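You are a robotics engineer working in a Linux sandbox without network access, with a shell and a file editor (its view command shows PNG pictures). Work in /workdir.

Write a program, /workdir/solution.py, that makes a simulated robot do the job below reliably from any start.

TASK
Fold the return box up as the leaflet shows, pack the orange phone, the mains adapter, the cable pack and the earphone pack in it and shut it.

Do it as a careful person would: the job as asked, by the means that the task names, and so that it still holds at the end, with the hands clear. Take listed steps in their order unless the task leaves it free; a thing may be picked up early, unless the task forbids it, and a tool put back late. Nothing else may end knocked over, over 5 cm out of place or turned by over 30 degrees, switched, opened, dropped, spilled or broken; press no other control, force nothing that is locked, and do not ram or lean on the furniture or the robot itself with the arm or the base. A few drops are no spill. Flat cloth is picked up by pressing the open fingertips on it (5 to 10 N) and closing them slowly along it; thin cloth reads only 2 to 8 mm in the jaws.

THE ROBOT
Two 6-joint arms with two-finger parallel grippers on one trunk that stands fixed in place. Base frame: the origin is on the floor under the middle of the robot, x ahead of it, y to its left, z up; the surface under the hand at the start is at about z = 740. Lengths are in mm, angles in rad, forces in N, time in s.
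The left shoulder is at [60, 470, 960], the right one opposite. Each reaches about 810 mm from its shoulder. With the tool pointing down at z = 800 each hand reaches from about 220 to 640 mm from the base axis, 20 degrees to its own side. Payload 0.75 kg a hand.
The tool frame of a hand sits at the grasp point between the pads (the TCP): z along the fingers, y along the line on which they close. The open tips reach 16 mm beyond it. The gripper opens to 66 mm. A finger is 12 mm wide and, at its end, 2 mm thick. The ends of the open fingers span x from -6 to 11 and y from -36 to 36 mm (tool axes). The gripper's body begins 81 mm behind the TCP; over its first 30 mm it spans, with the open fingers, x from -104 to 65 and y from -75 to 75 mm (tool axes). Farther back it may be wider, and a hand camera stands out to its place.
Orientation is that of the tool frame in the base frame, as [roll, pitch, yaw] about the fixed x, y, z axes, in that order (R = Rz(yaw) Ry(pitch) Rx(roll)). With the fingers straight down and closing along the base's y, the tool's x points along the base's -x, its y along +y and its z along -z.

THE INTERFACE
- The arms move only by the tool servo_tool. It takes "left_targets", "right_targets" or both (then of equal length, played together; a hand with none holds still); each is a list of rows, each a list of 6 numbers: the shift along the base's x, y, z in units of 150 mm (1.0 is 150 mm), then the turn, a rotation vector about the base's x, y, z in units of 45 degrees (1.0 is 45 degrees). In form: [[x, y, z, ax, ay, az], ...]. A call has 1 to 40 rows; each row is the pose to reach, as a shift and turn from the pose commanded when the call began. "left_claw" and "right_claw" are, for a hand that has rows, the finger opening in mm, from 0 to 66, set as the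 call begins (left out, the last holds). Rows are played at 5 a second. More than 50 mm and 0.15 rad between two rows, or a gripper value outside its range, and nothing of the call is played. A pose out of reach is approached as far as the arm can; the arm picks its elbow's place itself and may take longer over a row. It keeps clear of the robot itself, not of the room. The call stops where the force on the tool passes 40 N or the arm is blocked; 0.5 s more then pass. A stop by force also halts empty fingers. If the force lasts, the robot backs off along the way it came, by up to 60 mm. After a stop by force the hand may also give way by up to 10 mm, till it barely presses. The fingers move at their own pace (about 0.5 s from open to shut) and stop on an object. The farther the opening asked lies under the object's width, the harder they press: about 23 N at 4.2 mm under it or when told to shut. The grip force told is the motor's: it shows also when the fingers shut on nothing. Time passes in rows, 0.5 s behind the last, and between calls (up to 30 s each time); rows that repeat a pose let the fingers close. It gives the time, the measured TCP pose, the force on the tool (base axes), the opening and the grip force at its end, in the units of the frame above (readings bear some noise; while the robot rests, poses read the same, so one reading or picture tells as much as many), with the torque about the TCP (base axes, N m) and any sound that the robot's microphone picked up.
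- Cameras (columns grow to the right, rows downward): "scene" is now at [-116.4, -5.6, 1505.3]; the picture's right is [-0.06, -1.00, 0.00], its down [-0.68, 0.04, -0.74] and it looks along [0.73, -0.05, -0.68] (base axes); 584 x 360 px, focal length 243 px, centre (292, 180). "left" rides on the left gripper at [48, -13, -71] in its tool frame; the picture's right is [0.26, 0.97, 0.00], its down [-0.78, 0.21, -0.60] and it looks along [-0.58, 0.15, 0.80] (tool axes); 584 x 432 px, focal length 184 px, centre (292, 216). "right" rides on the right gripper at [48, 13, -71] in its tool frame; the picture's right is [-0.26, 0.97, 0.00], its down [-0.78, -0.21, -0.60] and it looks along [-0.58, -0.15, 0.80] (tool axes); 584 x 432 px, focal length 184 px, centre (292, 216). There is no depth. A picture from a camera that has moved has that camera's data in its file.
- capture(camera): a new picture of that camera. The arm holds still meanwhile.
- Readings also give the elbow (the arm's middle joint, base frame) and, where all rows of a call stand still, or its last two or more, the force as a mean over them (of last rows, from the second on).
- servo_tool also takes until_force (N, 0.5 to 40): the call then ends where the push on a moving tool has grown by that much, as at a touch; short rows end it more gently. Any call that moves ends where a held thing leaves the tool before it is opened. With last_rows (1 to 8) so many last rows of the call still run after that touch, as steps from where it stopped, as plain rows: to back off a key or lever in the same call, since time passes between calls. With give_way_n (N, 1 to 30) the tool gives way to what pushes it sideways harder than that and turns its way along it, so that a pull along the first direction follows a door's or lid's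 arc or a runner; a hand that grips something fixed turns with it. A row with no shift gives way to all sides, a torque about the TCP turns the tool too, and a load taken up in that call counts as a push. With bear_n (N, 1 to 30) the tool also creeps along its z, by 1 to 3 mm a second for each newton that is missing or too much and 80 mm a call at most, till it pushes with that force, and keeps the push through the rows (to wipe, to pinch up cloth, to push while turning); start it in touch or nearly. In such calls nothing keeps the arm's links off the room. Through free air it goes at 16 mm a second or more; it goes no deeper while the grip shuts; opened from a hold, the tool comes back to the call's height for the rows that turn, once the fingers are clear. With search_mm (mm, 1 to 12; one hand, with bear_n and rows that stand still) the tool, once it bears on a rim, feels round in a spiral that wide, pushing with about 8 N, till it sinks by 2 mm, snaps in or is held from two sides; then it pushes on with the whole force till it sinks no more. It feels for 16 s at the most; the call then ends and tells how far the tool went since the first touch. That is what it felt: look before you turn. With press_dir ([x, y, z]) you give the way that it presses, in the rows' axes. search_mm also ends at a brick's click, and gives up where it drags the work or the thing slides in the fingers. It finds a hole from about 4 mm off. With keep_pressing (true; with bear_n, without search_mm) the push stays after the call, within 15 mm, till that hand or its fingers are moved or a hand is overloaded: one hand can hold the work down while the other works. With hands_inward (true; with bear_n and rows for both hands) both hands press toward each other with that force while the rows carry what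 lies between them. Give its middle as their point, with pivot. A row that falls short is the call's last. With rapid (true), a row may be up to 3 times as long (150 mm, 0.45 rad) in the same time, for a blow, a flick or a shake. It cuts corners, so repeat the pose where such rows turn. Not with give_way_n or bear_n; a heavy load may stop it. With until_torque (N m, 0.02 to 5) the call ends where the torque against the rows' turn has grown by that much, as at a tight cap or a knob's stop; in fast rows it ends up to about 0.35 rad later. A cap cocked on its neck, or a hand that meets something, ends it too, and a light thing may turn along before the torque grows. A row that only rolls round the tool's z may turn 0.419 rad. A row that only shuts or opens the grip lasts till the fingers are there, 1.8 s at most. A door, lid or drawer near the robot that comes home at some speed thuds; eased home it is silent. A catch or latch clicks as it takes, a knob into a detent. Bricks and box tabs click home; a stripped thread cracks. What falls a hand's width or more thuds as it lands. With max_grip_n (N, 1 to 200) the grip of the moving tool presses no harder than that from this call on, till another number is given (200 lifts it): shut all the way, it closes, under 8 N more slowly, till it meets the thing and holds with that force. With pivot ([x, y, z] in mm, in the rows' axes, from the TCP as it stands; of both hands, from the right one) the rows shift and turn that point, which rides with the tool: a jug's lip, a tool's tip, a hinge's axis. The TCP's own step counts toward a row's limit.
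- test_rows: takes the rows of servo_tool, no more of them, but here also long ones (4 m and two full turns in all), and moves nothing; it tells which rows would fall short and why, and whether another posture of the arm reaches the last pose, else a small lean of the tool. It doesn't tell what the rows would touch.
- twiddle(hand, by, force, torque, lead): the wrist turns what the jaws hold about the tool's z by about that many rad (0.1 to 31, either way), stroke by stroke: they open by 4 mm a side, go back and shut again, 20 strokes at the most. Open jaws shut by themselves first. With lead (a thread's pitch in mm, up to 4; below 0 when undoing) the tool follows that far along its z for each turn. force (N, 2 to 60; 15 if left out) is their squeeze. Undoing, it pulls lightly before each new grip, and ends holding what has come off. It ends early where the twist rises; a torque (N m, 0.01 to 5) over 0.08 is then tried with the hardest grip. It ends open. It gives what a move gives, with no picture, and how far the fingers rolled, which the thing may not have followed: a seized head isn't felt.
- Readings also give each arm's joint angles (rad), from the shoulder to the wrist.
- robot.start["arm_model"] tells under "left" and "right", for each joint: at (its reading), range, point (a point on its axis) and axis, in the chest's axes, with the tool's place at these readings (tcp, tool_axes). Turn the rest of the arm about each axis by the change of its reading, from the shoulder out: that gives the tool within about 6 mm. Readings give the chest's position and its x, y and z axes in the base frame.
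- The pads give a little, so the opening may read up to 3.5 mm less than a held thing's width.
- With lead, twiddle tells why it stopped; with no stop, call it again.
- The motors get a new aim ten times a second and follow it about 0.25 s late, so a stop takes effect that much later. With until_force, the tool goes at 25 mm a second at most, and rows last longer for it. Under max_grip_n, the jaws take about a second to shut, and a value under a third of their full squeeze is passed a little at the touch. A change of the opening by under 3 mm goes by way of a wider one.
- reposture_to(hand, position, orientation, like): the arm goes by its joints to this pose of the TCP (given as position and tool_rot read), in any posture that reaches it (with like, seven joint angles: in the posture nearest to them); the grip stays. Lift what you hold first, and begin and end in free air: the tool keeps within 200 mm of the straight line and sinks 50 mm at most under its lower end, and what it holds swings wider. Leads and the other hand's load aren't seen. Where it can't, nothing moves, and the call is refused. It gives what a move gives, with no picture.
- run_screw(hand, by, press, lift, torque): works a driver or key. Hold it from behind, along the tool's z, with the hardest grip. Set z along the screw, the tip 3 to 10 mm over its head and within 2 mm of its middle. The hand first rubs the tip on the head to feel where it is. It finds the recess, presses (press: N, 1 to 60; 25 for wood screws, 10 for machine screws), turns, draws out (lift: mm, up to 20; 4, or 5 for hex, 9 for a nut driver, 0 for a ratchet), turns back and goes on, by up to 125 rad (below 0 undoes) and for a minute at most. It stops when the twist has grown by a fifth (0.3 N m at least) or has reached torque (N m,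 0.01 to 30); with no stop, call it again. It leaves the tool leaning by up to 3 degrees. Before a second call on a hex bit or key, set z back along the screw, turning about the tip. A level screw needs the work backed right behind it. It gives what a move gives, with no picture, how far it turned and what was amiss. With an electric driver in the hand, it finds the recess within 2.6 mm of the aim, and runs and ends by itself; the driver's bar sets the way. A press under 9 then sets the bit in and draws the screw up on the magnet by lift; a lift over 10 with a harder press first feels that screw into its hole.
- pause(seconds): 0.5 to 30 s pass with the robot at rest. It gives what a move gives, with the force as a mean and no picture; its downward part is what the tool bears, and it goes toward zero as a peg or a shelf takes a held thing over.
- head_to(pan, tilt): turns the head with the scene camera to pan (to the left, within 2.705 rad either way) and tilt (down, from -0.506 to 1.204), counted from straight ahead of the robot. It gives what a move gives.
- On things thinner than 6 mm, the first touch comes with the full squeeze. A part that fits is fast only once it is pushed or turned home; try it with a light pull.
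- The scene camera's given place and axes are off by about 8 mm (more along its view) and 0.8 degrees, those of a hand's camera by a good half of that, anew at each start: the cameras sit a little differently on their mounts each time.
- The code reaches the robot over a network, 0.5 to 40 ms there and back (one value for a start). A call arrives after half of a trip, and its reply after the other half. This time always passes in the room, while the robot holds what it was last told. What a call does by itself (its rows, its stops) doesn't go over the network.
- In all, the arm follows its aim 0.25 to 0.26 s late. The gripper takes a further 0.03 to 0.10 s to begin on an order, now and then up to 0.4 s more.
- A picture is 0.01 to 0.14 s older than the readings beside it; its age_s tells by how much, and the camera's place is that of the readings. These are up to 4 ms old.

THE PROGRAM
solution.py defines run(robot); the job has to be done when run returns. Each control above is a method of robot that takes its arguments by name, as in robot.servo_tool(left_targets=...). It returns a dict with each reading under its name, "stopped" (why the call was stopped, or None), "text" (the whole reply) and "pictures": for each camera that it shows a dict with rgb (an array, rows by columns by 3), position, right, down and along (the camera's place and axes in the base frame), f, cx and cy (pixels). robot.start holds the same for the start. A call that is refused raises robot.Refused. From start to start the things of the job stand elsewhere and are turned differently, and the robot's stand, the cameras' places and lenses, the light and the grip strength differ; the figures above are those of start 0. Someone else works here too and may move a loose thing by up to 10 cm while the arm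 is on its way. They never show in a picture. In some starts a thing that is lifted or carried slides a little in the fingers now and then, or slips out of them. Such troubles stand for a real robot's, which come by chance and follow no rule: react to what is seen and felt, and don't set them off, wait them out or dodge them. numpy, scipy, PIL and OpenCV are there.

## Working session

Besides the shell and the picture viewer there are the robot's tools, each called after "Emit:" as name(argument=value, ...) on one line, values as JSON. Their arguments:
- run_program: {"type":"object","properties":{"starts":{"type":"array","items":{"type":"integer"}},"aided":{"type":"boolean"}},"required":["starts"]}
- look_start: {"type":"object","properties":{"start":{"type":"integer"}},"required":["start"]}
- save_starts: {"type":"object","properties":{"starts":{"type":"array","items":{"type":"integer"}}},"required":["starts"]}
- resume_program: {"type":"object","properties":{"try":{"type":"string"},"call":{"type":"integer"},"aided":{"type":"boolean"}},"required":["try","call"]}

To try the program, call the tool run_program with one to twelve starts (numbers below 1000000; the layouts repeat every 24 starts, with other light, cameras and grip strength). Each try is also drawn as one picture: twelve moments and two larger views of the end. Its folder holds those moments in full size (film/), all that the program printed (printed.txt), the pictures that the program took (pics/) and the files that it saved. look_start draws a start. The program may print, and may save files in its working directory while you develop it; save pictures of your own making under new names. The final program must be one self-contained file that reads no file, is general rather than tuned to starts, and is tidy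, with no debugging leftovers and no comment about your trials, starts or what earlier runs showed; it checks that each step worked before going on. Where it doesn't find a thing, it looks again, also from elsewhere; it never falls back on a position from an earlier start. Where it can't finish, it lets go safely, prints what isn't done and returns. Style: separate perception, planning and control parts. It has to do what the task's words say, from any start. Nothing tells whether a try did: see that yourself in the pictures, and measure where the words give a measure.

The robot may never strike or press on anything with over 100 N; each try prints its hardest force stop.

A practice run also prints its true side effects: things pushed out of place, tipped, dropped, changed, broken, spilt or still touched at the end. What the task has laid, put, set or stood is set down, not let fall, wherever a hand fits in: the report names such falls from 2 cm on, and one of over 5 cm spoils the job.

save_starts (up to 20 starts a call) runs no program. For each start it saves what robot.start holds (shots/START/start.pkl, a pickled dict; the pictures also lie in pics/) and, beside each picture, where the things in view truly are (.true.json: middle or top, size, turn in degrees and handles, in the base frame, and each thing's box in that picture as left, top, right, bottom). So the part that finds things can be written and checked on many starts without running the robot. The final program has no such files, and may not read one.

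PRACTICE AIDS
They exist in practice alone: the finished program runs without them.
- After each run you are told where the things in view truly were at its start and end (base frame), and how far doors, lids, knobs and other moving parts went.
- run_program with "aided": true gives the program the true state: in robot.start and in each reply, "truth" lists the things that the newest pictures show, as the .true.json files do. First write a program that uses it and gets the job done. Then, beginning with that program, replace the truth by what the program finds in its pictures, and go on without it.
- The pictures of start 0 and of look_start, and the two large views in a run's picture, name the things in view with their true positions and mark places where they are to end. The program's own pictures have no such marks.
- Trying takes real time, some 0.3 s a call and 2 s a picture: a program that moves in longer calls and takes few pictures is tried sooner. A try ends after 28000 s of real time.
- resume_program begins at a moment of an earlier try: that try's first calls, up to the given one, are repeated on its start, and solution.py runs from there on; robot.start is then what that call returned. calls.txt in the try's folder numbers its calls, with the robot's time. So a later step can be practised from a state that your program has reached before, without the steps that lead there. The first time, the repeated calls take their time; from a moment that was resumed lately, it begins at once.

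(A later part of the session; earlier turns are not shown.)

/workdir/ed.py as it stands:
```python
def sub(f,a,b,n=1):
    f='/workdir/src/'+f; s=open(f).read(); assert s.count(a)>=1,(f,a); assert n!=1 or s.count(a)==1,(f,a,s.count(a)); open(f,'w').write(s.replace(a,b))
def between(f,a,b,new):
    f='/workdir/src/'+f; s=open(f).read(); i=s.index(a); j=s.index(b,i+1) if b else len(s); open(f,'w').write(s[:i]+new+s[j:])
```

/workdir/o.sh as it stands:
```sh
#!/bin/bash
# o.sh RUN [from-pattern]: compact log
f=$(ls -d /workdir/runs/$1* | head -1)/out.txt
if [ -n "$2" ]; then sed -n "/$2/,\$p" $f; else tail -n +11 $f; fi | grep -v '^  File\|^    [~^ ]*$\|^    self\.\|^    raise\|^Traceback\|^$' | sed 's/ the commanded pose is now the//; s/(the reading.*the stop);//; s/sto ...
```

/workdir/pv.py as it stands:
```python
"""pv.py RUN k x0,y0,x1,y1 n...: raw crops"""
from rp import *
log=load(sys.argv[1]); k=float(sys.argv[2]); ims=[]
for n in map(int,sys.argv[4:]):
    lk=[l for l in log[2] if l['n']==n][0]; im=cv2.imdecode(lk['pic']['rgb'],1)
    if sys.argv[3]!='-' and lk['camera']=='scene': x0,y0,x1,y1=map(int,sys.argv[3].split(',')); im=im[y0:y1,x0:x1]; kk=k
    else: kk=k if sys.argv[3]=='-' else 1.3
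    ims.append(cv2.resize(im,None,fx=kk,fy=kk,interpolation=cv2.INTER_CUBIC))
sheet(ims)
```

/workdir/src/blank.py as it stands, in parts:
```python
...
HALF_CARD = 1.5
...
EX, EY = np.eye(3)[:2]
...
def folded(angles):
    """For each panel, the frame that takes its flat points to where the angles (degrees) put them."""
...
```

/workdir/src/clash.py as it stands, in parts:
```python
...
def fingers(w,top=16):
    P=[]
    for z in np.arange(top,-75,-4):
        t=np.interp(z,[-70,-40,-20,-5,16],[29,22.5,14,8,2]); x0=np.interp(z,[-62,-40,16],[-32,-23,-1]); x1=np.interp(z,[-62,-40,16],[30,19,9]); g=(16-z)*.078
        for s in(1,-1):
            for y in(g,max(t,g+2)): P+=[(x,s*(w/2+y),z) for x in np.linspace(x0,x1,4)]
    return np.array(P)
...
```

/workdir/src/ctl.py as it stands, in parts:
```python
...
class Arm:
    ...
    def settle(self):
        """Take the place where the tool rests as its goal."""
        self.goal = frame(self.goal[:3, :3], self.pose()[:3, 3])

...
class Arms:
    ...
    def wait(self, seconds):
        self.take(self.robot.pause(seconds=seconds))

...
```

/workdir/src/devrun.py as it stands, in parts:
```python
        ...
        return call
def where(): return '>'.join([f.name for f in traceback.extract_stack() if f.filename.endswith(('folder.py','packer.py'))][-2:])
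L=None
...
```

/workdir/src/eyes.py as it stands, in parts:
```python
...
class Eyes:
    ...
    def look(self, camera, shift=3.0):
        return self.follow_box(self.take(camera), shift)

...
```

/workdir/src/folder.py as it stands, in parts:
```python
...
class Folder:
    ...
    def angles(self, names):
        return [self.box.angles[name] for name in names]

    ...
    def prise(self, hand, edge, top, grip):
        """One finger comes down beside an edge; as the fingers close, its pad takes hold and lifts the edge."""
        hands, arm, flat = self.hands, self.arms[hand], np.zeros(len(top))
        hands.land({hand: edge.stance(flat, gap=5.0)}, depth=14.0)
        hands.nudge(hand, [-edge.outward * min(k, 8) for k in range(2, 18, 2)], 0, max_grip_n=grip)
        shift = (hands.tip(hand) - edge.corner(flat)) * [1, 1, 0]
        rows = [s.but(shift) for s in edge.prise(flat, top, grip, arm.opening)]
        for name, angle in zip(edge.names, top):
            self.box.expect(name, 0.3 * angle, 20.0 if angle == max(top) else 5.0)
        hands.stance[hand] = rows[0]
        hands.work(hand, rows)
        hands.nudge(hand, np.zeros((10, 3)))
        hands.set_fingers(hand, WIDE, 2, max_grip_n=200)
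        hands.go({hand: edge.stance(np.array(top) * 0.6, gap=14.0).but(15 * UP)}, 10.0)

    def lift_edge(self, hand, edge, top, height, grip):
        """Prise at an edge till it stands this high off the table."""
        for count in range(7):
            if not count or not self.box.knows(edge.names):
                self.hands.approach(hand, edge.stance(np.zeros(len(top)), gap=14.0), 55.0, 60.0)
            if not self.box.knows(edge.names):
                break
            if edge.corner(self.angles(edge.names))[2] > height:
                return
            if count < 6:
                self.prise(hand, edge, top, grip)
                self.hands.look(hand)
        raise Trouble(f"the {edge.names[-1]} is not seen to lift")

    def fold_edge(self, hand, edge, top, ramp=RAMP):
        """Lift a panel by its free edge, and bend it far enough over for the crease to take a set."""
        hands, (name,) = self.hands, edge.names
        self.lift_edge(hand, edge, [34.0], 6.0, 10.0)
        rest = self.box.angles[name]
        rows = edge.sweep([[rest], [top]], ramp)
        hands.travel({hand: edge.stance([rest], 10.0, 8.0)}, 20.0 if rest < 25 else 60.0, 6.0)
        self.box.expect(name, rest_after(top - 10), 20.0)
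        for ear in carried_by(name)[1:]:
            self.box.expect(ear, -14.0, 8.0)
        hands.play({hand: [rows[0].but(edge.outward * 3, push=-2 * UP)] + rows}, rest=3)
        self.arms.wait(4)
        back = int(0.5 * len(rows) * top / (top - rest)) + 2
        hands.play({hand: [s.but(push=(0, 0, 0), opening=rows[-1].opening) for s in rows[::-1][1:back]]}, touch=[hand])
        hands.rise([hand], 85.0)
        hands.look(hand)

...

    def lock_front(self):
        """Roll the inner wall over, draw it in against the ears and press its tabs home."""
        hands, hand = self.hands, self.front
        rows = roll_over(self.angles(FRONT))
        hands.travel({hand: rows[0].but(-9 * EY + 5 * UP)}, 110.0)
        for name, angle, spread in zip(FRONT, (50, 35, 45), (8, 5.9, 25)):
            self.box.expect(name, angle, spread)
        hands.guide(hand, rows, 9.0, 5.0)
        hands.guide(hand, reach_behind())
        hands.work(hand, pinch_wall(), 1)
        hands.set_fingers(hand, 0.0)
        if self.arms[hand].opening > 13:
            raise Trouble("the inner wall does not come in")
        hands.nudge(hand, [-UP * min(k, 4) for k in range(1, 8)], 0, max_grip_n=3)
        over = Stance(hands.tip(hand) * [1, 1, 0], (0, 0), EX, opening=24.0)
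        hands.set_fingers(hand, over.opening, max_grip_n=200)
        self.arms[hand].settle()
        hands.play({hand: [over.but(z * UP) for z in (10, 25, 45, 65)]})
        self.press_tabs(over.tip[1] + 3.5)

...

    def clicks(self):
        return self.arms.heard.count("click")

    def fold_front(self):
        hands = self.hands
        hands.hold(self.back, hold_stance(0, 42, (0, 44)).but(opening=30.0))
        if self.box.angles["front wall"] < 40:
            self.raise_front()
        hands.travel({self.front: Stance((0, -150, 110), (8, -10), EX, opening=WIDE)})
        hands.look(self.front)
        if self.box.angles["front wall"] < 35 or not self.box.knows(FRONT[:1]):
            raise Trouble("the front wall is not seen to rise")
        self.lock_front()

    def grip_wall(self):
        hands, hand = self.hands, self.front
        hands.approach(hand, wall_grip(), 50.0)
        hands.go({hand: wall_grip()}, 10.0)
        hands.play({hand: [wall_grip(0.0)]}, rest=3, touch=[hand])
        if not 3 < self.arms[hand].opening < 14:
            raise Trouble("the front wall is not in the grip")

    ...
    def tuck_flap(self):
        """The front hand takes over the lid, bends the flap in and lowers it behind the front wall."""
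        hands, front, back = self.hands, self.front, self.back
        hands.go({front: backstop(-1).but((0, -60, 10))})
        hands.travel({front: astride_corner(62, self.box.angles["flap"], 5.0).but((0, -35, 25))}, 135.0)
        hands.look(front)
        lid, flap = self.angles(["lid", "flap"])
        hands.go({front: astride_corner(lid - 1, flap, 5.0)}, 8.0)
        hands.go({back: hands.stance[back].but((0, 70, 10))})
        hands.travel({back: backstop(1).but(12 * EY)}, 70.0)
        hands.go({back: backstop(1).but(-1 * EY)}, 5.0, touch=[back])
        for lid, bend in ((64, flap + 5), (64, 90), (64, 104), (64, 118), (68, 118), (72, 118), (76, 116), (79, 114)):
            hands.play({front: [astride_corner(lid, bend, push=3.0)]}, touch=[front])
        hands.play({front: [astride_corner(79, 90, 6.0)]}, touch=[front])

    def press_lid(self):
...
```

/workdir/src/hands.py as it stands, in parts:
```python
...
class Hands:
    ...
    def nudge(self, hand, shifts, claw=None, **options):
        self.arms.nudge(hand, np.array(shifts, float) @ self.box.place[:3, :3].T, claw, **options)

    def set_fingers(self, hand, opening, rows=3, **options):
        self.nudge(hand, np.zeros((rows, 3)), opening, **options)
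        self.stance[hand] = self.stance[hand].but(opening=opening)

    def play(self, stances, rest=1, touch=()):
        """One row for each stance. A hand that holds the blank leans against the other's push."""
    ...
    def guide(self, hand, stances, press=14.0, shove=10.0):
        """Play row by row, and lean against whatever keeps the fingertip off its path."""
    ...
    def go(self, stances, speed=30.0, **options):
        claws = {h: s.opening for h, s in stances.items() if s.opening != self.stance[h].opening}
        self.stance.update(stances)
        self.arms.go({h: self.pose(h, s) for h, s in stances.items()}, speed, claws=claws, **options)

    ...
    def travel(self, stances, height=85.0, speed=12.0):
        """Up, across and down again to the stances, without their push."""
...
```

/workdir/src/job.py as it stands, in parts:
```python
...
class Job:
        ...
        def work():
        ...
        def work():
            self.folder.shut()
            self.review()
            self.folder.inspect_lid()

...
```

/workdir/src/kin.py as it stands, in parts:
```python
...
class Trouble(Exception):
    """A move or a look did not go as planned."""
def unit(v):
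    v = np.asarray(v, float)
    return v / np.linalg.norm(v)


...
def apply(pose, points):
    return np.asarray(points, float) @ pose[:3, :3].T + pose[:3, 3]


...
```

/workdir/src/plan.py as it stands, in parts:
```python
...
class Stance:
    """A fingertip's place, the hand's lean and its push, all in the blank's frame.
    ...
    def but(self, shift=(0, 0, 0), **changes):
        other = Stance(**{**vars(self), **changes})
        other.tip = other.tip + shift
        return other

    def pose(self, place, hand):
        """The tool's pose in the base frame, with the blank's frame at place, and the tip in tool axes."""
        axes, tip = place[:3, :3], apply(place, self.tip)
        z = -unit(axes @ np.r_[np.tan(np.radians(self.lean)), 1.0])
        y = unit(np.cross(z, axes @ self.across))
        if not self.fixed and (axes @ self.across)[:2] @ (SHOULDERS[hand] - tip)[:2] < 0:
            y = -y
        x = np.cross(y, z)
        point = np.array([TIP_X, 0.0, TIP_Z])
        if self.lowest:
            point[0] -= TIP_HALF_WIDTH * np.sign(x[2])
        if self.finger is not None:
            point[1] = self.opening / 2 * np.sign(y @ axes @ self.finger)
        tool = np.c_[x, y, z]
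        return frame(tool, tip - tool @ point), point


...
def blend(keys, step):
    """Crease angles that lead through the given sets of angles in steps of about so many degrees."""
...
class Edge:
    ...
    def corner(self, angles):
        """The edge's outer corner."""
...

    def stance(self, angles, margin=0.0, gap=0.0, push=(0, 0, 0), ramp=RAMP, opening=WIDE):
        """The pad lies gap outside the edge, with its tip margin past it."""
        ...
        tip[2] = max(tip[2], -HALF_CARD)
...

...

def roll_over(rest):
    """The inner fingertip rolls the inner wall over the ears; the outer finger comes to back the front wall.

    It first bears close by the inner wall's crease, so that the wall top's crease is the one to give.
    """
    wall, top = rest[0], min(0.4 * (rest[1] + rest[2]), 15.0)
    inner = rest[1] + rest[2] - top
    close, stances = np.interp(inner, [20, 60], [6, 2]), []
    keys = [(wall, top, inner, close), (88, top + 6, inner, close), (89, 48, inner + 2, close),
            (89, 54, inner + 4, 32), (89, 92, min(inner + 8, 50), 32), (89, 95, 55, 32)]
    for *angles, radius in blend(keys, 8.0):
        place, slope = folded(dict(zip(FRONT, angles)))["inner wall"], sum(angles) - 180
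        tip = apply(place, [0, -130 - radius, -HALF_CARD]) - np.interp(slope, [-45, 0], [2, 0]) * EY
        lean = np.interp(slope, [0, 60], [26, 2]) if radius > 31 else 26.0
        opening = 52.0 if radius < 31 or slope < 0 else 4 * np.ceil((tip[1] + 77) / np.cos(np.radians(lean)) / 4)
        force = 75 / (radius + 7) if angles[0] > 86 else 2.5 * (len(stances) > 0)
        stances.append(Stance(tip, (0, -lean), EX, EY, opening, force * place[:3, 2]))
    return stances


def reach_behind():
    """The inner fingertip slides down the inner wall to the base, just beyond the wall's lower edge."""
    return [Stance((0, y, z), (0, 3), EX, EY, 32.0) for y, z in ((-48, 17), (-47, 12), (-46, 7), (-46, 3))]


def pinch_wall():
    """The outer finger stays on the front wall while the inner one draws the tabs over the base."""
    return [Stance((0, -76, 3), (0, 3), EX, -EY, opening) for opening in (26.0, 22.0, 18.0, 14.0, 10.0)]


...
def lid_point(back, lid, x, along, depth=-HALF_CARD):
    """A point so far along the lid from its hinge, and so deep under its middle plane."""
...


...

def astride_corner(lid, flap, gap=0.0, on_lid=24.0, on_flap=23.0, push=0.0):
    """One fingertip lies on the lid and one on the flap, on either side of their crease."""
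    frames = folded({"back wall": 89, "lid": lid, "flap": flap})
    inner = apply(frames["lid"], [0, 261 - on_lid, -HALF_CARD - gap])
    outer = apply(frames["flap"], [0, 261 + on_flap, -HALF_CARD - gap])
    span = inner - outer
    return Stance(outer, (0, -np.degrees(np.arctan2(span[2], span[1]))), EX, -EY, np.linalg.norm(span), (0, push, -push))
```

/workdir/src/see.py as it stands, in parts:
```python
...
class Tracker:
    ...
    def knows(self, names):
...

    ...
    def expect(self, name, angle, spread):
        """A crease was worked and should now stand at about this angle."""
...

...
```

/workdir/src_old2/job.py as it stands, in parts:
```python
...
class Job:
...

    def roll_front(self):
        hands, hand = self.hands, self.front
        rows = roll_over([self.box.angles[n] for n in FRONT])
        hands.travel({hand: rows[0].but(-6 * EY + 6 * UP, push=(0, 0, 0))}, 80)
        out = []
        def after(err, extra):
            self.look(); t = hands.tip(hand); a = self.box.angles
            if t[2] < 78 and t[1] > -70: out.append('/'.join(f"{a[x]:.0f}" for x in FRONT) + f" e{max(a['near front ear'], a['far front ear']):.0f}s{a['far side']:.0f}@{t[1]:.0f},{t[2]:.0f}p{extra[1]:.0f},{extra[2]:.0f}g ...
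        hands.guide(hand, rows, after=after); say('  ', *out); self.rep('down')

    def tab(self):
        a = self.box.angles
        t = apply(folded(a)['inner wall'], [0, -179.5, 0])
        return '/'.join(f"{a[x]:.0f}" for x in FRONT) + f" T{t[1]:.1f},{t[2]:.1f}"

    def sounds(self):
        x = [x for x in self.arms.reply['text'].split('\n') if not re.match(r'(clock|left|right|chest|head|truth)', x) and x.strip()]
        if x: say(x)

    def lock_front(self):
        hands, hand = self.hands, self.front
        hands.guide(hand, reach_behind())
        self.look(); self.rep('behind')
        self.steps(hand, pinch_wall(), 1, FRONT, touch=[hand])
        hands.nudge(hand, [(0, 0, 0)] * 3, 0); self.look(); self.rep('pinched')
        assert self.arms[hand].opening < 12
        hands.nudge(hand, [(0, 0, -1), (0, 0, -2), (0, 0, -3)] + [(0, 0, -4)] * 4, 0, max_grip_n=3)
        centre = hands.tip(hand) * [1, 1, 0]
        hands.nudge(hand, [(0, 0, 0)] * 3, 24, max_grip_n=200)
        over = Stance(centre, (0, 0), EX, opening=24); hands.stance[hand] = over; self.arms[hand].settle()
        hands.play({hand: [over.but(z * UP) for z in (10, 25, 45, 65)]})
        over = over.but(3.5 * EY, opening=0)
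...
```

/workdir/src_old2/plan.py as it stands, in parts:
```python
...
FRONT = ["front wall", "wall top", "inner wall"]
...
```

```bash
cd /workdir && python - <<'E'
from ed import *
sub('plan.py','''    def pose(self, place, hand):
        """The tool's pose''','''    def back(self, distance):
        """The same stance, drawn back along the fingers."""
        return self.but(distance * unit(np.r_[np.tan(np.radians(self.lean)), 1.0]))

    def pose(self, place, hand):
        """The tool's pose''')
between('plan.py','def roll_over(rest):','def reach_behind','''def on_inner_wall(keys):
    """The inner fingertip bears on the inner wall, so far from its crease; the outer one comes to back the front wall."""
    stances = []
    for *angles, radius in blend(keys, 8.0):
        place, slope = folded(dict(zip(FRONT, angles)))["inner wall"], sum(angles) - 180
        tip = apply(place, [0, -130 - radius, -HALF_CARD]) - np.interp(slope, [-45, 0], [2, 0]) * EY
        lean = np.interp(slope, [0, 60], [26, 2]) if radius > 31 else 26.0
        opening = 52.0 if radius < 31 or slope < 0 else 4 * np.ceil((tip[1] + 77) / np.cos(np.radians(lean)) / 4)
        force = 75 / (radius + 7) if angles[0] > 86 else 2.5 * (len(stances) > 0)
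        stances.append(Stance(tip, (0, -lean), EX, EY, opening, force * place[:3, 2]))
    return stances


def roll_over(rest):
    """Roll the inner wall over the ears, bearing close by its crease at first so that the wall top's crease gives."""
    wall, top = rest[0], min(0.4 * (rest[1] + rest[2]), 15.0)
    inner = rest[1] + rest[2] - top
    close = np.interp(inner, [20, 60], [6, 2])
    return on_inner_wall([(wall, top, inner, close), (88, top + 6, inner, close), (89, 48, inner + 2, close),
                          (89, 54, inner + 4, 32), (89, 92, min(inner + 8, 50), 32), (89, 95, 55, 32)])


def roll_again(wall):
    """The inner wall hangs over the ears already: the outer fingertip raises the front wall, then the inner comes down."""
    places = [folded({"front wall": angle})["front wall"] for (angle,) in blend([[wall - 6], [89]], 5.0)]
    rows = [Stance(apply(place, [0, -109, -HALF_CARD]), (0, -42), EX, -EY, 62.0, 2.0 * place[:3, 2]) for place in places]
    rows += [rows[-1].but(lean=(0, -lean), opening=opening) for lean, opening in ((34, 56.0), (26, 50.0), (20, 44.0))]
    return rows + on_inner_wall([(89, 70, 50, 32), (89, 92, 45, 32), (89, 95, 55, 32)])


''')
sub('plan.py','''    return [Stance((0, -76, 3), (0, 3), EX, -EY, opening) for opening in (26.0, 22.0, 18.0, 14.0, 10.0)]''',
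'''    return [Stance((0, -76, z), (0, 3), EX, -EY, opening) for opening, z in ((26, 3), (22, 3), (18, 6), (14, 10), (10, 15))]''')
between('plan.py','def astride_corner',None,'''def spanning(inner, outer, push=0.0):
    """The fingertips at two points of the box's middle plane, the outer one toward the front."""
    span = inner - outer
    return Stance(outer, (0, -np.degrees(np.arctan2(span[2], span[1]))), EX, -EY, np.linalg.norm(span), (0, push, -push))


def astride_corner(lid, flap, gap=0.0, push=0.0):
    """One fingertip lies on the lid and one on the flap, on either side of their crease."""
    flap_place = folded({"back wall": 89, "lid": lid, "flap": flap})["flap"]
    return spanning(lid_point(89, lid, 0, 114, -HALF_CARD - gap), apply(flap_place, [0, 284, -HALF_CARD - gap]), push)


def lower_lid():
    """The inner fingertip keeps the lid down and lowers it, while the outer one leaves the flap over the front wall."""
    keys = ((80, -31, -17), (80, -39, -11), (81, -48, -4), (82, -57, 0), (85, -57, 0), (88, -57, 0), (91, -57, 0))
    return [spanning(lid_point(89, lid, 0, 112), lid_point(89, lid, 0, 112) + (0, y, z)).but(push=-2 * UP) for lid, y, z in keys]
''')
sub('folder.py','''        hands.play({front: [astride_corner(79, 90, 6.0)]}, touch=[front])
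''','''        hands.play({front: lower_lid()}, touch=[front])
        self.arms.wait(2)
''')
sub('folder.py','''        hands.go({hand: edge.stance(np.array(top) * 0.6, gap=14.0).but(15 * UP)}, 10.0)
''','''        hands.go({hand: edge.stance(np.array(top) * 0.6, gap=14.0).but(15 * UP)}, 10.0)
''')
between('folder.py','    def lift_edge(','    def fold_edge(','''    def see_edge(self, hand, edge):
        """Look at an edge's panels, from ever farther off till their angles are clear."""
        beside = edge.stance(np.zeros(len(edge.names)), gap=14.0).but(20 * UP)
        for distance in (45.0, 90.0, 140.0):
            self.hands.travel({hand: beside.back(distance)}, 50.0)
            self.hands.look(hand)
            if self.box.knows(edge.names):
                return
        raise Trouble(f"the {edge.names[-1]} is not seen clearly")

    def lift_edge(self, hand, edge, top, height, grip):
        """Prise at an edge till it stands this high off the table."""
        for count in range(7):
            if count:
                self.prise(hand, edge, top, grip)
            self.see_edge(hand, edge)
            if edge.corner(self.angles(edge.names))[2] > height:
                return
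        raise Trouble(f"the {edge.names[-1]} does not lift")

''')
between('folder.py','    def lock_front(','    def clicks(','''    def roll_front(self):
        """Roll the inner wall over and draw it in against the ears."""
        hands, hand, rest = self.hands, self.front, self.angles(FRONT)
        rows = roll_over(rest) if sum(rest[1:]) < 75 else roll_again(rest[0])
        hands.travel({hand: rows[0].but(-9 * EY + 5 * UP)}, 110.0)
        for name, angle, spread in zip(FRONT, (50, 35, 45), (8, 5.9, 25)):
            self.box.expect(name, angle, spread)
        hands.guide(hand, rows, 9.0, 5.0)
        for name, angle, spread in zip(FRONT, (52, 48, 62), (8, 5.9, 5.9)):
            self.box.expect(name, angle, spread)
        hands.guide(hand, reach_behind())
        hands.work(hand, pinch_wall(), 1)

    def seat_tabs(self):
        """The pinching fingers slide down and drag the tabs into their slots; shut, they then press on the wall's ridge."""
        hands, hand = self.hands, self.front
        hands.set_fingers(hand, 0.0)
        if self.arms[hand].opening > 13:
            raise Trouble("the inner wall does not come in")
        hands.nudge(hand, [-UP * min(k, 14) for k in range(2, 22, 2)], 0, max_grip_n=8)
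        x, y, _ = hands.tip(hand)
        hands.set_fingers(hand, 24.0, max_grip_n=200)
        self.arms[hand].settle()
        hands.play({hand: [Stance((x, y + 4, z), (0, 0), EX, opening=24.0) for z in (15, 30, 48, 65)]})
        presses = [(62, 0), (59, 0), (56, 0)] + [(52, force) for force in (4, 8, 12, 16, 20, 24, 24, 12)] + [(55, 0), (65, 0)]
        for along, inward in ((0, 7), (0, 4), (54, 7), (-54, 7)):
            if self.clicks() < 2:
                hands.go({hand: Stance((along, y + inward, 65), (0, 0), EX)}, rest=2)
                hands.play({hand: [Stance((along, y + inward, z), (0, 0), EX, push=-force * UP) for z, force in presses]})

''')
sub('folder.py','''        self.lock_front()
''','''        self.roll_front()
        for _ in range(2):
            self.seat_tabs()
            if self.clicks():
                break
            hands.travel({self.front: pinch_wall()[-1].but(-8 * EY, opening=30.0)}, 65.0, 8.0)
            hands.work(self.front, pinch_wall()[-2:], 1)
''')
E
grep -n "0\.7\|thresh\|score" src/things.py; cat src/things.py
```

```text
28:        "orange phone": (ramp(red, 0.55, 0.75) * ramp(green - 0.6 * red, 0.03, -0.05), dark),
58:    def scores(self, spots, width):
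67:        """The best spot within span of centre, and its score."""
72:        scores = self.scores(spots, max(1.0, 0.7 * step * scale))
75:            spot, size = spots[scores.argmax()], np.array([step, step, 0.13])
76:            scores[np.abs(np.sin(spots[:, 2] - spot[2])) < 0.45] = -1
80:                near = self.scores(tries, max(0.9, size[0] * scale))
99:    blobs = cv2.GaussianBlur(marks, (0, 0), 0.25 * length / CELL) - cv2.GaussianBlur(marks, (0, 0), 0.7 * length / CELL)
105:        score, spot = fit.best(centre, max(21.0, 0.38 * length))
108:            found.append((score - 0.8 * around, spot))
110:    score, spot = max(found, key=lambda pair: pair[0], default=(0.0, None))
111:    return upright(*spot, floor) if score > (0.65 if floor > TABLE_Z else 0.7 if view.camera in HANDS else 0.95) else None
118:    scores = ItemFit(view, name, pose[2, 3], np.linalg.norm(pose[:3, 3] - view.pose[:3, 3])).scores(spots, 2.5)
119:    return shifts[scores.argmax()] if scores.max() > max(0.45, scores[np.abs(shifts) < 5].max() + 0.1) else 0.0
from see import *

CELL = 4.0
GROUND = np.stack(np.meshgrid(np.arange(170, 820, CELL), np.arange(-620, 620, CELL), indexing="ij"), -1)


def from_above(view, image, height=TABLE_Z):
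    """An image as it lies on the ground grid at this height; zero where the view does not reach."""
    pixels, depth = view.project(np.dstack([GROUND, np.full(GROUND.shape[:2], height)]))
    return sample(image.astype(np.float32), pixels) * view.shows(pixels, depth)


def local_light(view, size):
    """How much lighter each pixel is than its surroundings, which are some times size (pixels) wide."""
    light = np.where(view.robot, view.table_light, view.light).astype(np.float32)
    small = cv2.resize(light, None, fx=min(5 / size, 1.0), fy=min(5 / size, 1.0), interpolation=cv2.INTER_AREA)
    around = cv2.medianBlur((small * 40).round().astype(np.uint8), 13).astype(np.float32) / 40
    return view.light - cv2.resize(around, light.shape[::-1])


def item_colours(view, name, size, on_table):
    """How much each pixel has the colour that marks this item, and how much any of its colours."""
    red, green, light = view.tint[..., 0], view.tint[..., 1], local_light(view, size)
    dark = ramp(light, -0.25, -0.55)
    white = ramp(light, 0.04, 0.18) * ramp(np.abs(red), 0.3, 0.2)
    black = dark if on_table else ramp(view.light - view.table_light, 0.0, -0.3)
    mark, other = {
        "orange phone": (ramp(red, 0.55, 0.75) * ramp(green - 0.6 * red, 0.03, -0.05), dark),
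        "mains adapter": (black * ramp(np.abs(view.tint).max(2), 0.26, 0.16), 0.0),
        "cable pack": (ramp(np.minimum(green - red / 2, green - red), 0.07, 0.2), white),
        "earphone pack": (ramp(np.minimum(red / 2 - green, -green), 0.07, 0.22), white),
    }[name]
    return (mark * ~view.robot).astype(np.float32), np.maximum(mark, other).astype(np.float32)


class ItemFit:
    """Fits an item's block to a picture, by the steps of colour round its outline and the colours on it."""

    def __init__(self, view, name, floor, distance):
        self.view, self.name, self.size, self.floor = view, name, np.array(ITEMS[name]), floor
        self.mark, self.body = item_colours(view, name, self.size[0] * view.focal / distance, floor == TABLE_Z)
        self.colours = np.dstack([view.light, 1.5 * view.tint]).astype(np.float32)
        self.clear = (~view.robot).astype(np.float32)
        self.corners = np.array([(1, -1), (1, 1), (-1, 1), (-1, -1)]) * self.size[:2] / 2

    def rims(self, spots):
        """Pixels on the outline for each spot (x, y, yaw), and their outward normals."""
        cos, sin = np.cos(spots[:, 2:]), np.sin(spots[:, 2:])
        x, y = self.corners.T
        first = np.stack([spots[:, :1] + cos * x - sin * y, spots[:, 1:2] + sin * x + cos * y], -1)
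        second = np.roll(first, -1, 1)
        facing = np.sum((second - first)[..., ::-1] * [1, -1] * (self.view.pose[:2, 3] - first), -1) > 0
        height = self.floor + np.where(facing, 0.0, self.size[2])[..., None]
        a, b = (self.view.project(np.concatenate([p, height], -1))[0] for p in (first, second))
        normal = (b - a)[..., ::-1] * [-1, 1] / (np.linalg.norm(b - a, axis=-1, keepdims=True) + 1e-9)
        return a[:, :, None] + (b - a)[:, :, None] * np.linspace(0.14, 0.86, 7)[:, None], normal[:, :, None]

    def scores(self, spots, width):
        pixels, normal = self.rims(spots)
        inner, outer = pixels - width * normal, pixels + width * normal
        step = np.linalg.norm(sample(self.colours, inner) - sample(self.colours, outer), axis=-1)
        body = sample(self.body, inner - normal) - sample(self.body, outer + normal)
        seen = sample(self.clear, outer) * sample(self.clear, inner) * self.view.shows(pixels, np.inf)
        return np.mean(seen * (step / (step + 0.25) + 0.6 * body) + (1 - seen) * 0.25, axis=(1, 2))

    def best(self, centre, span):
        """The best spot within span of centre, and its score."""
        scale = self.view.focal / self.view.project(np.r_[centre, self.floor])[1]
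        step = max(span / 7, 3.0)
        shifts = np.arange(-span, span + 1, step)
        spots = block(centre[0] + shifts, centre[1] + shifts, np.arange(0, np.pi, 0.13))
        scores = self.scores(spots, max(1.0, 0.7 * step * scale))
        found = []
        for _ in range(3):
            spot, size = spots[scores.argmax()], np.array([step, step, 0.13])
            scores[np.abs(np.sin(spots[:, 2] - spot[2])) < 0.45] = -1
            for _ in range(5):
                size /= 2
                tries = spot + block(*[np.arange(-2, 3)] * 3) * size
                near = self.scores(tries, max(0.9, size[0] * scale))
                spot = tries[near.argmax()]
            found.append((near.max(), spot))
        return max(found, key=lambda pair: pair[0])

    def marked(self, spot):
        """The shares of the block's picture, and of a ring round it, that have the item's colour."""
        masks = np.zeros((3, *self.mark.shape), np.uint8)
        for mask, margin in zip(masks, (0, 5, 18)):
            self.view.fill(mask, item_corners(self.name, upright(*spot, self.floor), margin))
        return [np.sum(self.mark * mask) / max(np.sum(self.clear * mask), 1) for mask in (masks[0], masks[2] > masks[1])]


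def find_item(view, name, allowed, pixels, floor):
    """The item's pose, if the view shows it in the allowed cells and pixels. In the box it has no rivals."""
    length, _, height = ITEMS[name]
    fit = ItemFit(view, name, floor, np.linalg.norm(np.r_[GROUND[allowed].mean(0), floor] - view.pose[:3, 3]))
    fit.mark *= pixels
    marks = from_above(view, fit.mark, floor + height / 2)
    blobs = cv2.GaussianBlur(marks, (0, 0), 0.25 * length / CELL) - cv2.GaussianBlur(marks, (0, 0), 0.7 * length / CELL)
    blobs *= allowed
    found = []
    while len(found) < 5 and blobs.max() > 0.03:
        centre = GROUND[np.unravel_index(blobs.argmax(), blobs.shape)]
        blobs[np.linalg.norm(GROUND - centre, axis=2) < length] = 0
        score, spot = fit.best(centre, max(21.0, 0.38 * length))
        inside, around = fit.marked(spot)
        if inside > (0.12 if name != "mains adapter" else 0.55 if floor == TABLE_Z else 0.3):
            found.append((score - 0.8 * around, spot))
    view.note = [round(float(s), 2) for s, _ in found] or getattr(view, 'note', '')  # dev
    score, spot = max(found, key=lambda pair: pair[0], default=(0.0, None))
    return upright(*spot, floor) if score > (0.65 if floor > TABLE_Z else 0.7 if view.camera in HANDS else 0.95) else None


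def slid_by(view, name, pose):
    """How far a held item lies along its length from where it should be."""
    shifts = np.arange(-26.0, 26.5, 1.0)
    spots = np.c_[pose[:2, 3] + shifts[:, None] * pose[:2, 0], np.full(len(shifts), heading(pose[:3, 0]))]
    scores = ItemFit(view, name, pose[2, 3], np.linalg.norm(pose[:3, 3] - view.pose[:3, 3])).scores(spots, 2.5)
    return shifts[scores.argmax()] if scores.max() > max(0.45, scores[np.abs(shifts) < 5].max() + 0.1) else 0.0


def footprint(points, margin=0.0):
    """The ground cells within margin of the points' convex outline."""
    mask = np.zeros(GROUND.shape[:2], np.uint8)
    cells = (np.asarray(points)[:, :2] - GROUND[0, 0])[:, ::-1] / CELL
    cv2.fillConvexPoly(mask, cv2.convexHull((cells * 8).round().astype(np.int32)), 1, shift=3)
    return clearance(mask == 0) <= margin if margin else mask > 0


def clearance(free):
    """For each ground cell, the distance to the nearest one that is not free."""
    return cv2.distanceTransform(free.astype(np.uint8), cv2.DIST_L2, 5) * CELL


def at_cells(grid, points):
    return sample(grid.astype(np.float32), (np.asarray(points)[..., :2] - GROUND[0, 0])[..., ::-1] / CELL)


def box_footprint(places, angles, margin):
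    """The ground cells within margin of the box at any of these places."""
    covered = np.any([footprint(box_corners(place, angles, name)) for place in places for name in PANELS], 0)
    return clearance(~covered) <= margin


class Table:
    """What a scene view shows of the table round the box: its top, its bare parts and its front edge."""

    def __init__(self, view, beside, former=None):
        light = cv2.GaussianBlur(view.light, (0, 0), 0.8)
        rough = np.hypot(cv2.Sobel(light, cv2.CV_32F, 1, 0), cv2.Sobel(light, cv2.CV_32F, 0, 1)) / 8
        tint = np.abs(cv2.GaussianBlur(view.tint, (0, 0), 1.2)).max(2)
        plain = (rough < 0.025) & (tint < 0.06) & (np.abs(light - view.table_light + 0.16) < 0.38) & ~view.robot
        plain = (from_above(view, plain) > 0.5) & (GROUND[..., 0] > PLATFORM_X)
        plain = cv2.morphologyEx(plain.astype(np.uint8), cv2.MORPH_OPEN, np.ones((3, 3), np.uint8))
        _, labels = cv2.connectedComponents(plain, connectivity=4)
        joined = np.isin(labels, np.flatnonzero(np.bincount(labels[beside & (plain > 0)], minlength=1) > 25))
        if former:
            self.edge, self.top = former.edge, former.top
        else:
            self.edge, right = self.front_edge(view, joined), np.percentile(GROUND[joined][:, 1], 0.3) - 4
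            self.top = (GROUND[..., 0] > self.edge) & (GROUND[..., 1] > right) & (GROUND[..., 1] < 540)
        self.bare = self.top & (plain > 0) & (joined | (GROUND[..., 0] < 540))

    @staticmethod
    def front_edge(view, bare):
        lit = from_above(view, view.light - view.table_light + 0.45) > 0
        top = (lit & (clearance(~bare) < 16) & (from_above(view, view.card) < 0.2))[:40, np.abs(GROUND[0, :, 1]) < 380]
        firsts = GROUND[top.argmax(0)[top.any(0)], 0, 0]
        common = firsts[(np.abs(firsts[:, None] - firsts) <= CELL).sum(1).argmax()]
        return float(firsts[np.abs(firsts - common) <= CELL].mean() - CELL / 2)
```

```bash
cd /workdir && python - <<'E'
from ed import *
between('folder.py','''        for _ in range(2):
            self.seat_tabs()''','''    def grip_wall''','''        self.seat_tabs()
        if self.clicks():
            for name, angle in LOCKED.items():
                self.box.expect(name, angle, 8.0 if name == "front wall" else 2.0)

''')
sub('folder.py','''            if self.clicks() < 2:
''','''            if self.clicks() == 1 or not (self.clicks() or along):
''')
E
./o.sh 078_start105 | sed -n 1,34p | cut -c1-130; cat src/packer.py
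```

```text
  27s 228/0.99 e6,4,-0.0 
    item mains s NOT FOUND [0.66, 0.58, 0.75]
  28s 229/0.99 e6,4,-0.0 
edge 256 home 392.0 lid 410.0
== get_ready call 28 clock 42 [463 -105 2.0] 
- make room for the blank @28
  30l 74/0.99 e5,5,-0.0 pick
    item orang l [497, 301, 748] t0 e5,4,-0 [1.24]
  32l 54/0.96 e5,4,-0.0 pick
    item orang l [497, 301, 748] t0 e4,4,0 [1.11]
  43s 228/0.99 e5,4,0.0 
- make room for the blank @43
  45l 0/0.00 none e5,4,0.0 pick
    item mains l NOT FOUND [0.69, 0.43]
    item mains l NOT FOUND [0.69]
  !! make room for the blank: the mains adapter is not where it was
  51s 228/0.98 e5,4,-0.0 
- make room for the blank @51
  53l 0/0.00 none e5,4,0.0 pick
    item mains l NOT FOUND [0.68]
    item mains l NOT FOUND [0.7]
  !! make room for the blank: the mains adapter is not where it was
  59s 229/0.99 e5,4,0.0 
- make room for the blank @59
  61l 0/0.00 none e5,4,0.0 pick
    item mains l NOT FOUND [0.7, 0.45]
    item mains l NOT FOUND [0.7, 0.45]
  !! make room for the blank: the mains adapter is not where it was
  67s 228/0.99 e5,4,0.0 
    item mains s NOT FOUND [0.66, 0.77, 0.58]
  68s 228/0.99 e5,4,0.0 
- make room for the blank @68
  70l 0/0.00 none e5,4,0.1 pick
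    item mains l NOT FOUND [0.69]
from hands import *

LOW_CARRY, OVER_WALL = 30.0, 60.0


class Packer:
    """Picks the items up and sets them down, and carries them no higher than it must."""

    def __init__(self, hands):
        self.hands, self.arms, self.eyes, self.box = hands, hands.arms, hands.eyes, hands.box

    def move(self, hand, poses, speed=30.0, **options):
        starts = [self.arms[hand].goal] + poses
        self.arms.follow({hand: [p for a, b in zip(starts, poses) for p in line(a, b, speed)]}, **options)

    def in_box(self, name):
        return self.eyes.items[name][2, 3] > TABLE_Z + 1

    def pick(self, name, hand, choose):
        """Look at the item from above till it stays where it was seen, then take it. Return the grip."""
        arm, height = self.arms[hand], 85.0
        arm.contact = np.array([TIP_X, 0.0, TIP_Z])
        for _ in range(6):
            pose = self.eyes.items[name]
            grip = choose(name, pose, hand, arm.chain)
            if grip is None:
                raise Trouble(f"the {name} lies too far out")
            self.move(hand, [raised(grip.tool, height)], claws={hand: WIDE})
            if not self.eyes.see_item(hand, name):
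                raise Trouble(f"the {name} is not where it was")
            stayed = np.linalg.norm(self.eyes.items[name][:2, 3] - pose[:2, 3]) < 14
            if stayed and height < 85:
                break
            height = 85.0 if not stayed else 58.0 if self.in_box(name) else 38.0
        grip = choose(name, self.eyes.items[name], hand, arm.chain) or grip
        opening = min(WIDE, grip.width + (10 if self.in_box(name) else 20))
        self.move(hand, [raised(grip.tool, height - 8)], 10.0, claws={hand: opening})
        self.move(hand, [grip.tool], 8.0, touch=[hand])
        if arm.pose()[2, 3] > grip.tool[2, 3] + 7:
            raise Trouble(f"a finger came down on the {name}")
        self.arms.follow({hand: []}, {hand: 0.0}, touch=[hand], rest=3)
        if abs(arm.opening - grip.width + 1) > 5:
            raise Trouble(f"the {name} is not in the grip")
        self.arms.carrying = True
        self.eyes.items.pop(name)
        return grip

    def holds(self, grip):
        return self.arms[grip.hand].opening > grip.width - 8

    def carry(self, grip, poses, speed=22.0):
        """Take the item through these poses; if the hand is stopped on the way, set it down where it is."""
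        try:
            self.move(grip.hand, [grip.tool_for(pose) for pose in poses], speed)
        except Trouble:
            self.arms.follow({grip.hand: []}, touch=[grip.hand], rest=3)
            if self.holds(grip):
                self.arms.touch_down([grip.hand], 90.0)
            raise
        if not self.holds(grip):
            raise Trouble(f"the {grip.name} slipped out")

    def regauge(self, grip):
        """The item may have slid between the fingers."""
        tool = self.arms[grip.hand].pose()
        held = tool @ grip.in_hand
        slid = self.eyes.see_held(grip.hand, grip.name, upright(*held[:2, 3], heading(held[:3, 0]), held[2, 3]))
        grip.in_hand = grip.in_hand @ frame(None, (slid, 0, 0))

    def put(self, grip, pose):
        hand, arm = grip.hand, self.arms[grip.hand]
        self.carry(grip, [raised(pose, 10.0)], 12.0)
        self.arms.carrying = False
        self.move(hand, [raised(grip.tool_for(pose), -0.5)], 4.0, touch=[hand])
        self.arms.follow({hand: []}, {hand: arm.opening + 8}, touch=[hand], rest=2)
        self.eyes.items[grip.name] = pose
        self.move(hand, [raised(arm.goal, 60.0)], 14.0)

    def set_aside(self, name, keep_clear):
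        """Move an item to the nearest free place outside these ground cells."""
        hand, table = nearer_hand(self.eyes.items[name]), self.eyes.table
        bare = table.bare | (footprint(item_corners(name, self.eyes.items[name]), 20.0) & (clearance(table.top) > 6))
        for other, pose in self.eyes.items.items():
            bare &= ~footprint(item_corners(other, pose), 8.0) | (other == name)
        grip = self.pick(name, hand, any_grip)
        lift = OVER_WALL if grip.item[2, 3] > TABLE_Z + 1 else LOW_CARRY
        spot = free_spot(grip, bare & ~keep_clear, bare | box_footprint([self.box.place], {}, 20.0), self.arms[hand].chain)
        spot = grip.item if spot is None else spot
        self.carry(grip, [raised(grip.item, lift), raised(spot, lift)])
        self.put(grip, spot)

    def pack(self, name, hand):
        grip = self.pick(name, hand, packing_grip)
        slot = slot_pose(name, self.box.place, hand)
        if grip.item[2, 3] > TABLE_Z + 1:
            way = [raised(grip.item, LOW_CARRY)]
        else:
            gate = gate_pose(name, self.box.place, hand)
            way = [raised(grip.item, LOW_CARRY), raised(gate, LOW_CARRY), raised(gate, OVER_WALL)]
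        self.carry(grip, way + [raised(slot, OVER_WALL - 15 * (len(way) == 1))])
        self.regauge(grip)
        slot = slot_pose(name, self.box.place, hand)
        self.carry(grip, [raised(slot, 40.0)], 12.0)
        self.put(grip, slot)
```

```bash
cd /workdir && python pv.py 078_start105 1.4 0,0,584,432 45 28
```

```text
(no output)
```

View /workdir/v/a.png

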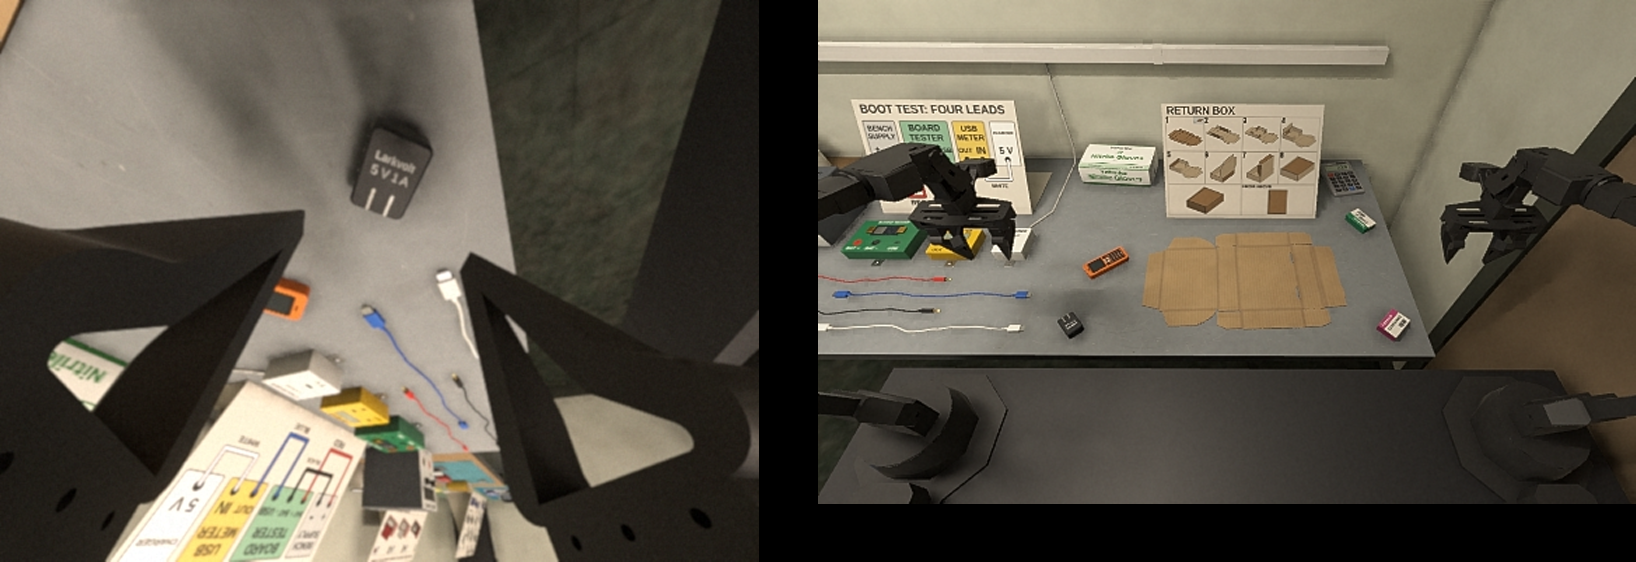

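```bash
cd /workdir && cat t6.py | head -30; ls shots | tr '\n' ' '; ls runs | tail -22 | tr '\n' ' '; head -30 ti3.py
```

```text
from rp import *
from layout import *
log=load(sys.argv[1])
for lk in log[2]:
    if lk['n']<int(sys.argv[2]) or lk['camera']!='scene' or lk['n']>int(sys.argv[3]): continue
    e,v,lk=setup(log,lk['n']); e.box.loosen(3); e.box.update(v); e.scene=v; e.read_table(); out=[]
    for name in ITEMS:
        old=e.items.pop(name,None); v.note=''
        if e.search(v,name):
            t=lk['true'].items[name]; P=e.items[name]; yaw=np.radians(t['yaw']+90*(t['size'][1]>t['size'][0]))
            out.append(f"{name[:3]} z{P[2,3]:.0f} {(P[:2,3]-t['centre'][:2]-e.box.place[:2,3]+lk['true'].place[:2,3]).round()} {(np.degrees(heading(P[:3,0])-yaw)+90)%180-90:.0f} {v.note} {lies_inside(name,P,e.box.place)}")
        else: out.append(name[:3]+' NF')
    print(lk['n'],*out,sep=' | ')
0 1 10 11 12 13 14 15 16 17 18 19 2 20 21 22 23 3 4 5 6 7 8 9 069_start9 070_start0 071_start0 072_start0 072_start9 073_start0 073_start14 073_start9 074_start0 074_start14 074_start9 075_start0 075_start14 075_start9 076_start14 077_start14 078_start105 078_start111 078_start112 078_start115 078_start120 078_start97 from tcal import *
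from things import *
ims=[]
for n in range(24):
    st=pickle.load(open(f'shots/{n}/start.pkl','rb')); arms={h:Arm(st,h) for h in HANDS}; tr=Tracker(st,arms); v=tr.view('scene',st['pictures']['scene']); ok=tr.find_blank(v)
    box=np.any([footprint(apply(tr.place,np.c_[p.outline,0*p.outline[:,0]]),40) for p in PANELS.values()],0)
    tab=bare_table(v,box); e=front_edge(v,tab)
    im=np.dstack([from_above(v,v.rgb[...,k]) for k in(2,1,0)]); im[tab]*=[.7,1.1,.7]; im=np.clip(im,0,255).astype('u1')
    for x in (400,500,600,700): im[int((x-170)/4),::4]=(0,0,255)
    im=im[::-1,::-1].copy(); cv2.putText(im,f'{n} {ok} {tr.fit.share:.2f} e{e[0]:.0f} {e[1]:.2f}',(2,14),0,.5,(0,255,255),2); ims.append(im)
grid(ims,4)
```

Emit:
save_starts(starts=[216,217,218,219,220,221,222,223,224,225,226,227,228,229,230,231,232,233,234,235])

```text
shots/216: start.pkl, pics/000_scene.true.json, pics/000_right.true.json, pics/000_left.true.json
shots/217: start.pkl, pics/000_scene.true.json, pics/000_right.true.json, pics/000_left.true.json
shots/218: start.pkl, pics/000_scene.true.json, pics/000_right.true.json, pics/000_left.true.json
shots/219: start.pkl, pics/000_scene.true.json, pics/000_right.true.json, pics/000_left.true.json
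shots/220: start.pkl, pics/000_scene.true.json, pics/000_right.true.json, pics/000_left.true.json
shots/221: start.pkl, pics/000_scene.true.json, pics/000_right.true.json, pics/000_left.true.json
shots/222: start.pkl, pics/000_scene.true.json, pics/000_right.true.json, pics/000_left.true.json
shots/223: start.pkl, pics/000_scene.true.json, pics/000_right.true.json, pics/000_left.true.json
shots/224: start.pkl, pics/000_scene.true.json, pics/000_right.true.json, pics/000_left.true.json
shots/225: start.pkl, pics/000_scene.true.json, pics/000_right.true.json, pics/000_left.true.json
shots/226: start.pkl, pics/000_scene.true.json, pics/000_right.true.json, pics/000_left.true.json
shots/227: start.pkl, pics/000_scene.true.json, pics/000_right.true.json, pics/000_left.true.json
shots/228: start.pkl, pics/000_scene.true.json, pics/000_right.true.json, pics/000_left.true.json
shots/229: start.pkl, pics/000_scene.true.json, pics/000_right.true.json, pics/000_left.true.json
shots/230: start.pkl, pics/000_scene.true.json, pics/000_right.true.json, pics/000_left.true.json
shots/231: start.pkl, pics/000_scene.true.json, pics/000_right.true.json, pics/000_left.true.json
shots/232: start.pkl, pics/000_scene.true.json, pics/000_right.true.json, pics/000_left.true.json
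shots/233: start.pkl, pics/000_scene.true.json, pics/000_right.true.json, pics/000_left.true.json
shots/234: start.pkl, pics/000_scene.true.json, pics/000_right.true.json, pics/000_left.true.json
shots/235: start.pkl, pics/000_scene.true.json, pics/000_right.true.json, pics/000_left.true.json
```

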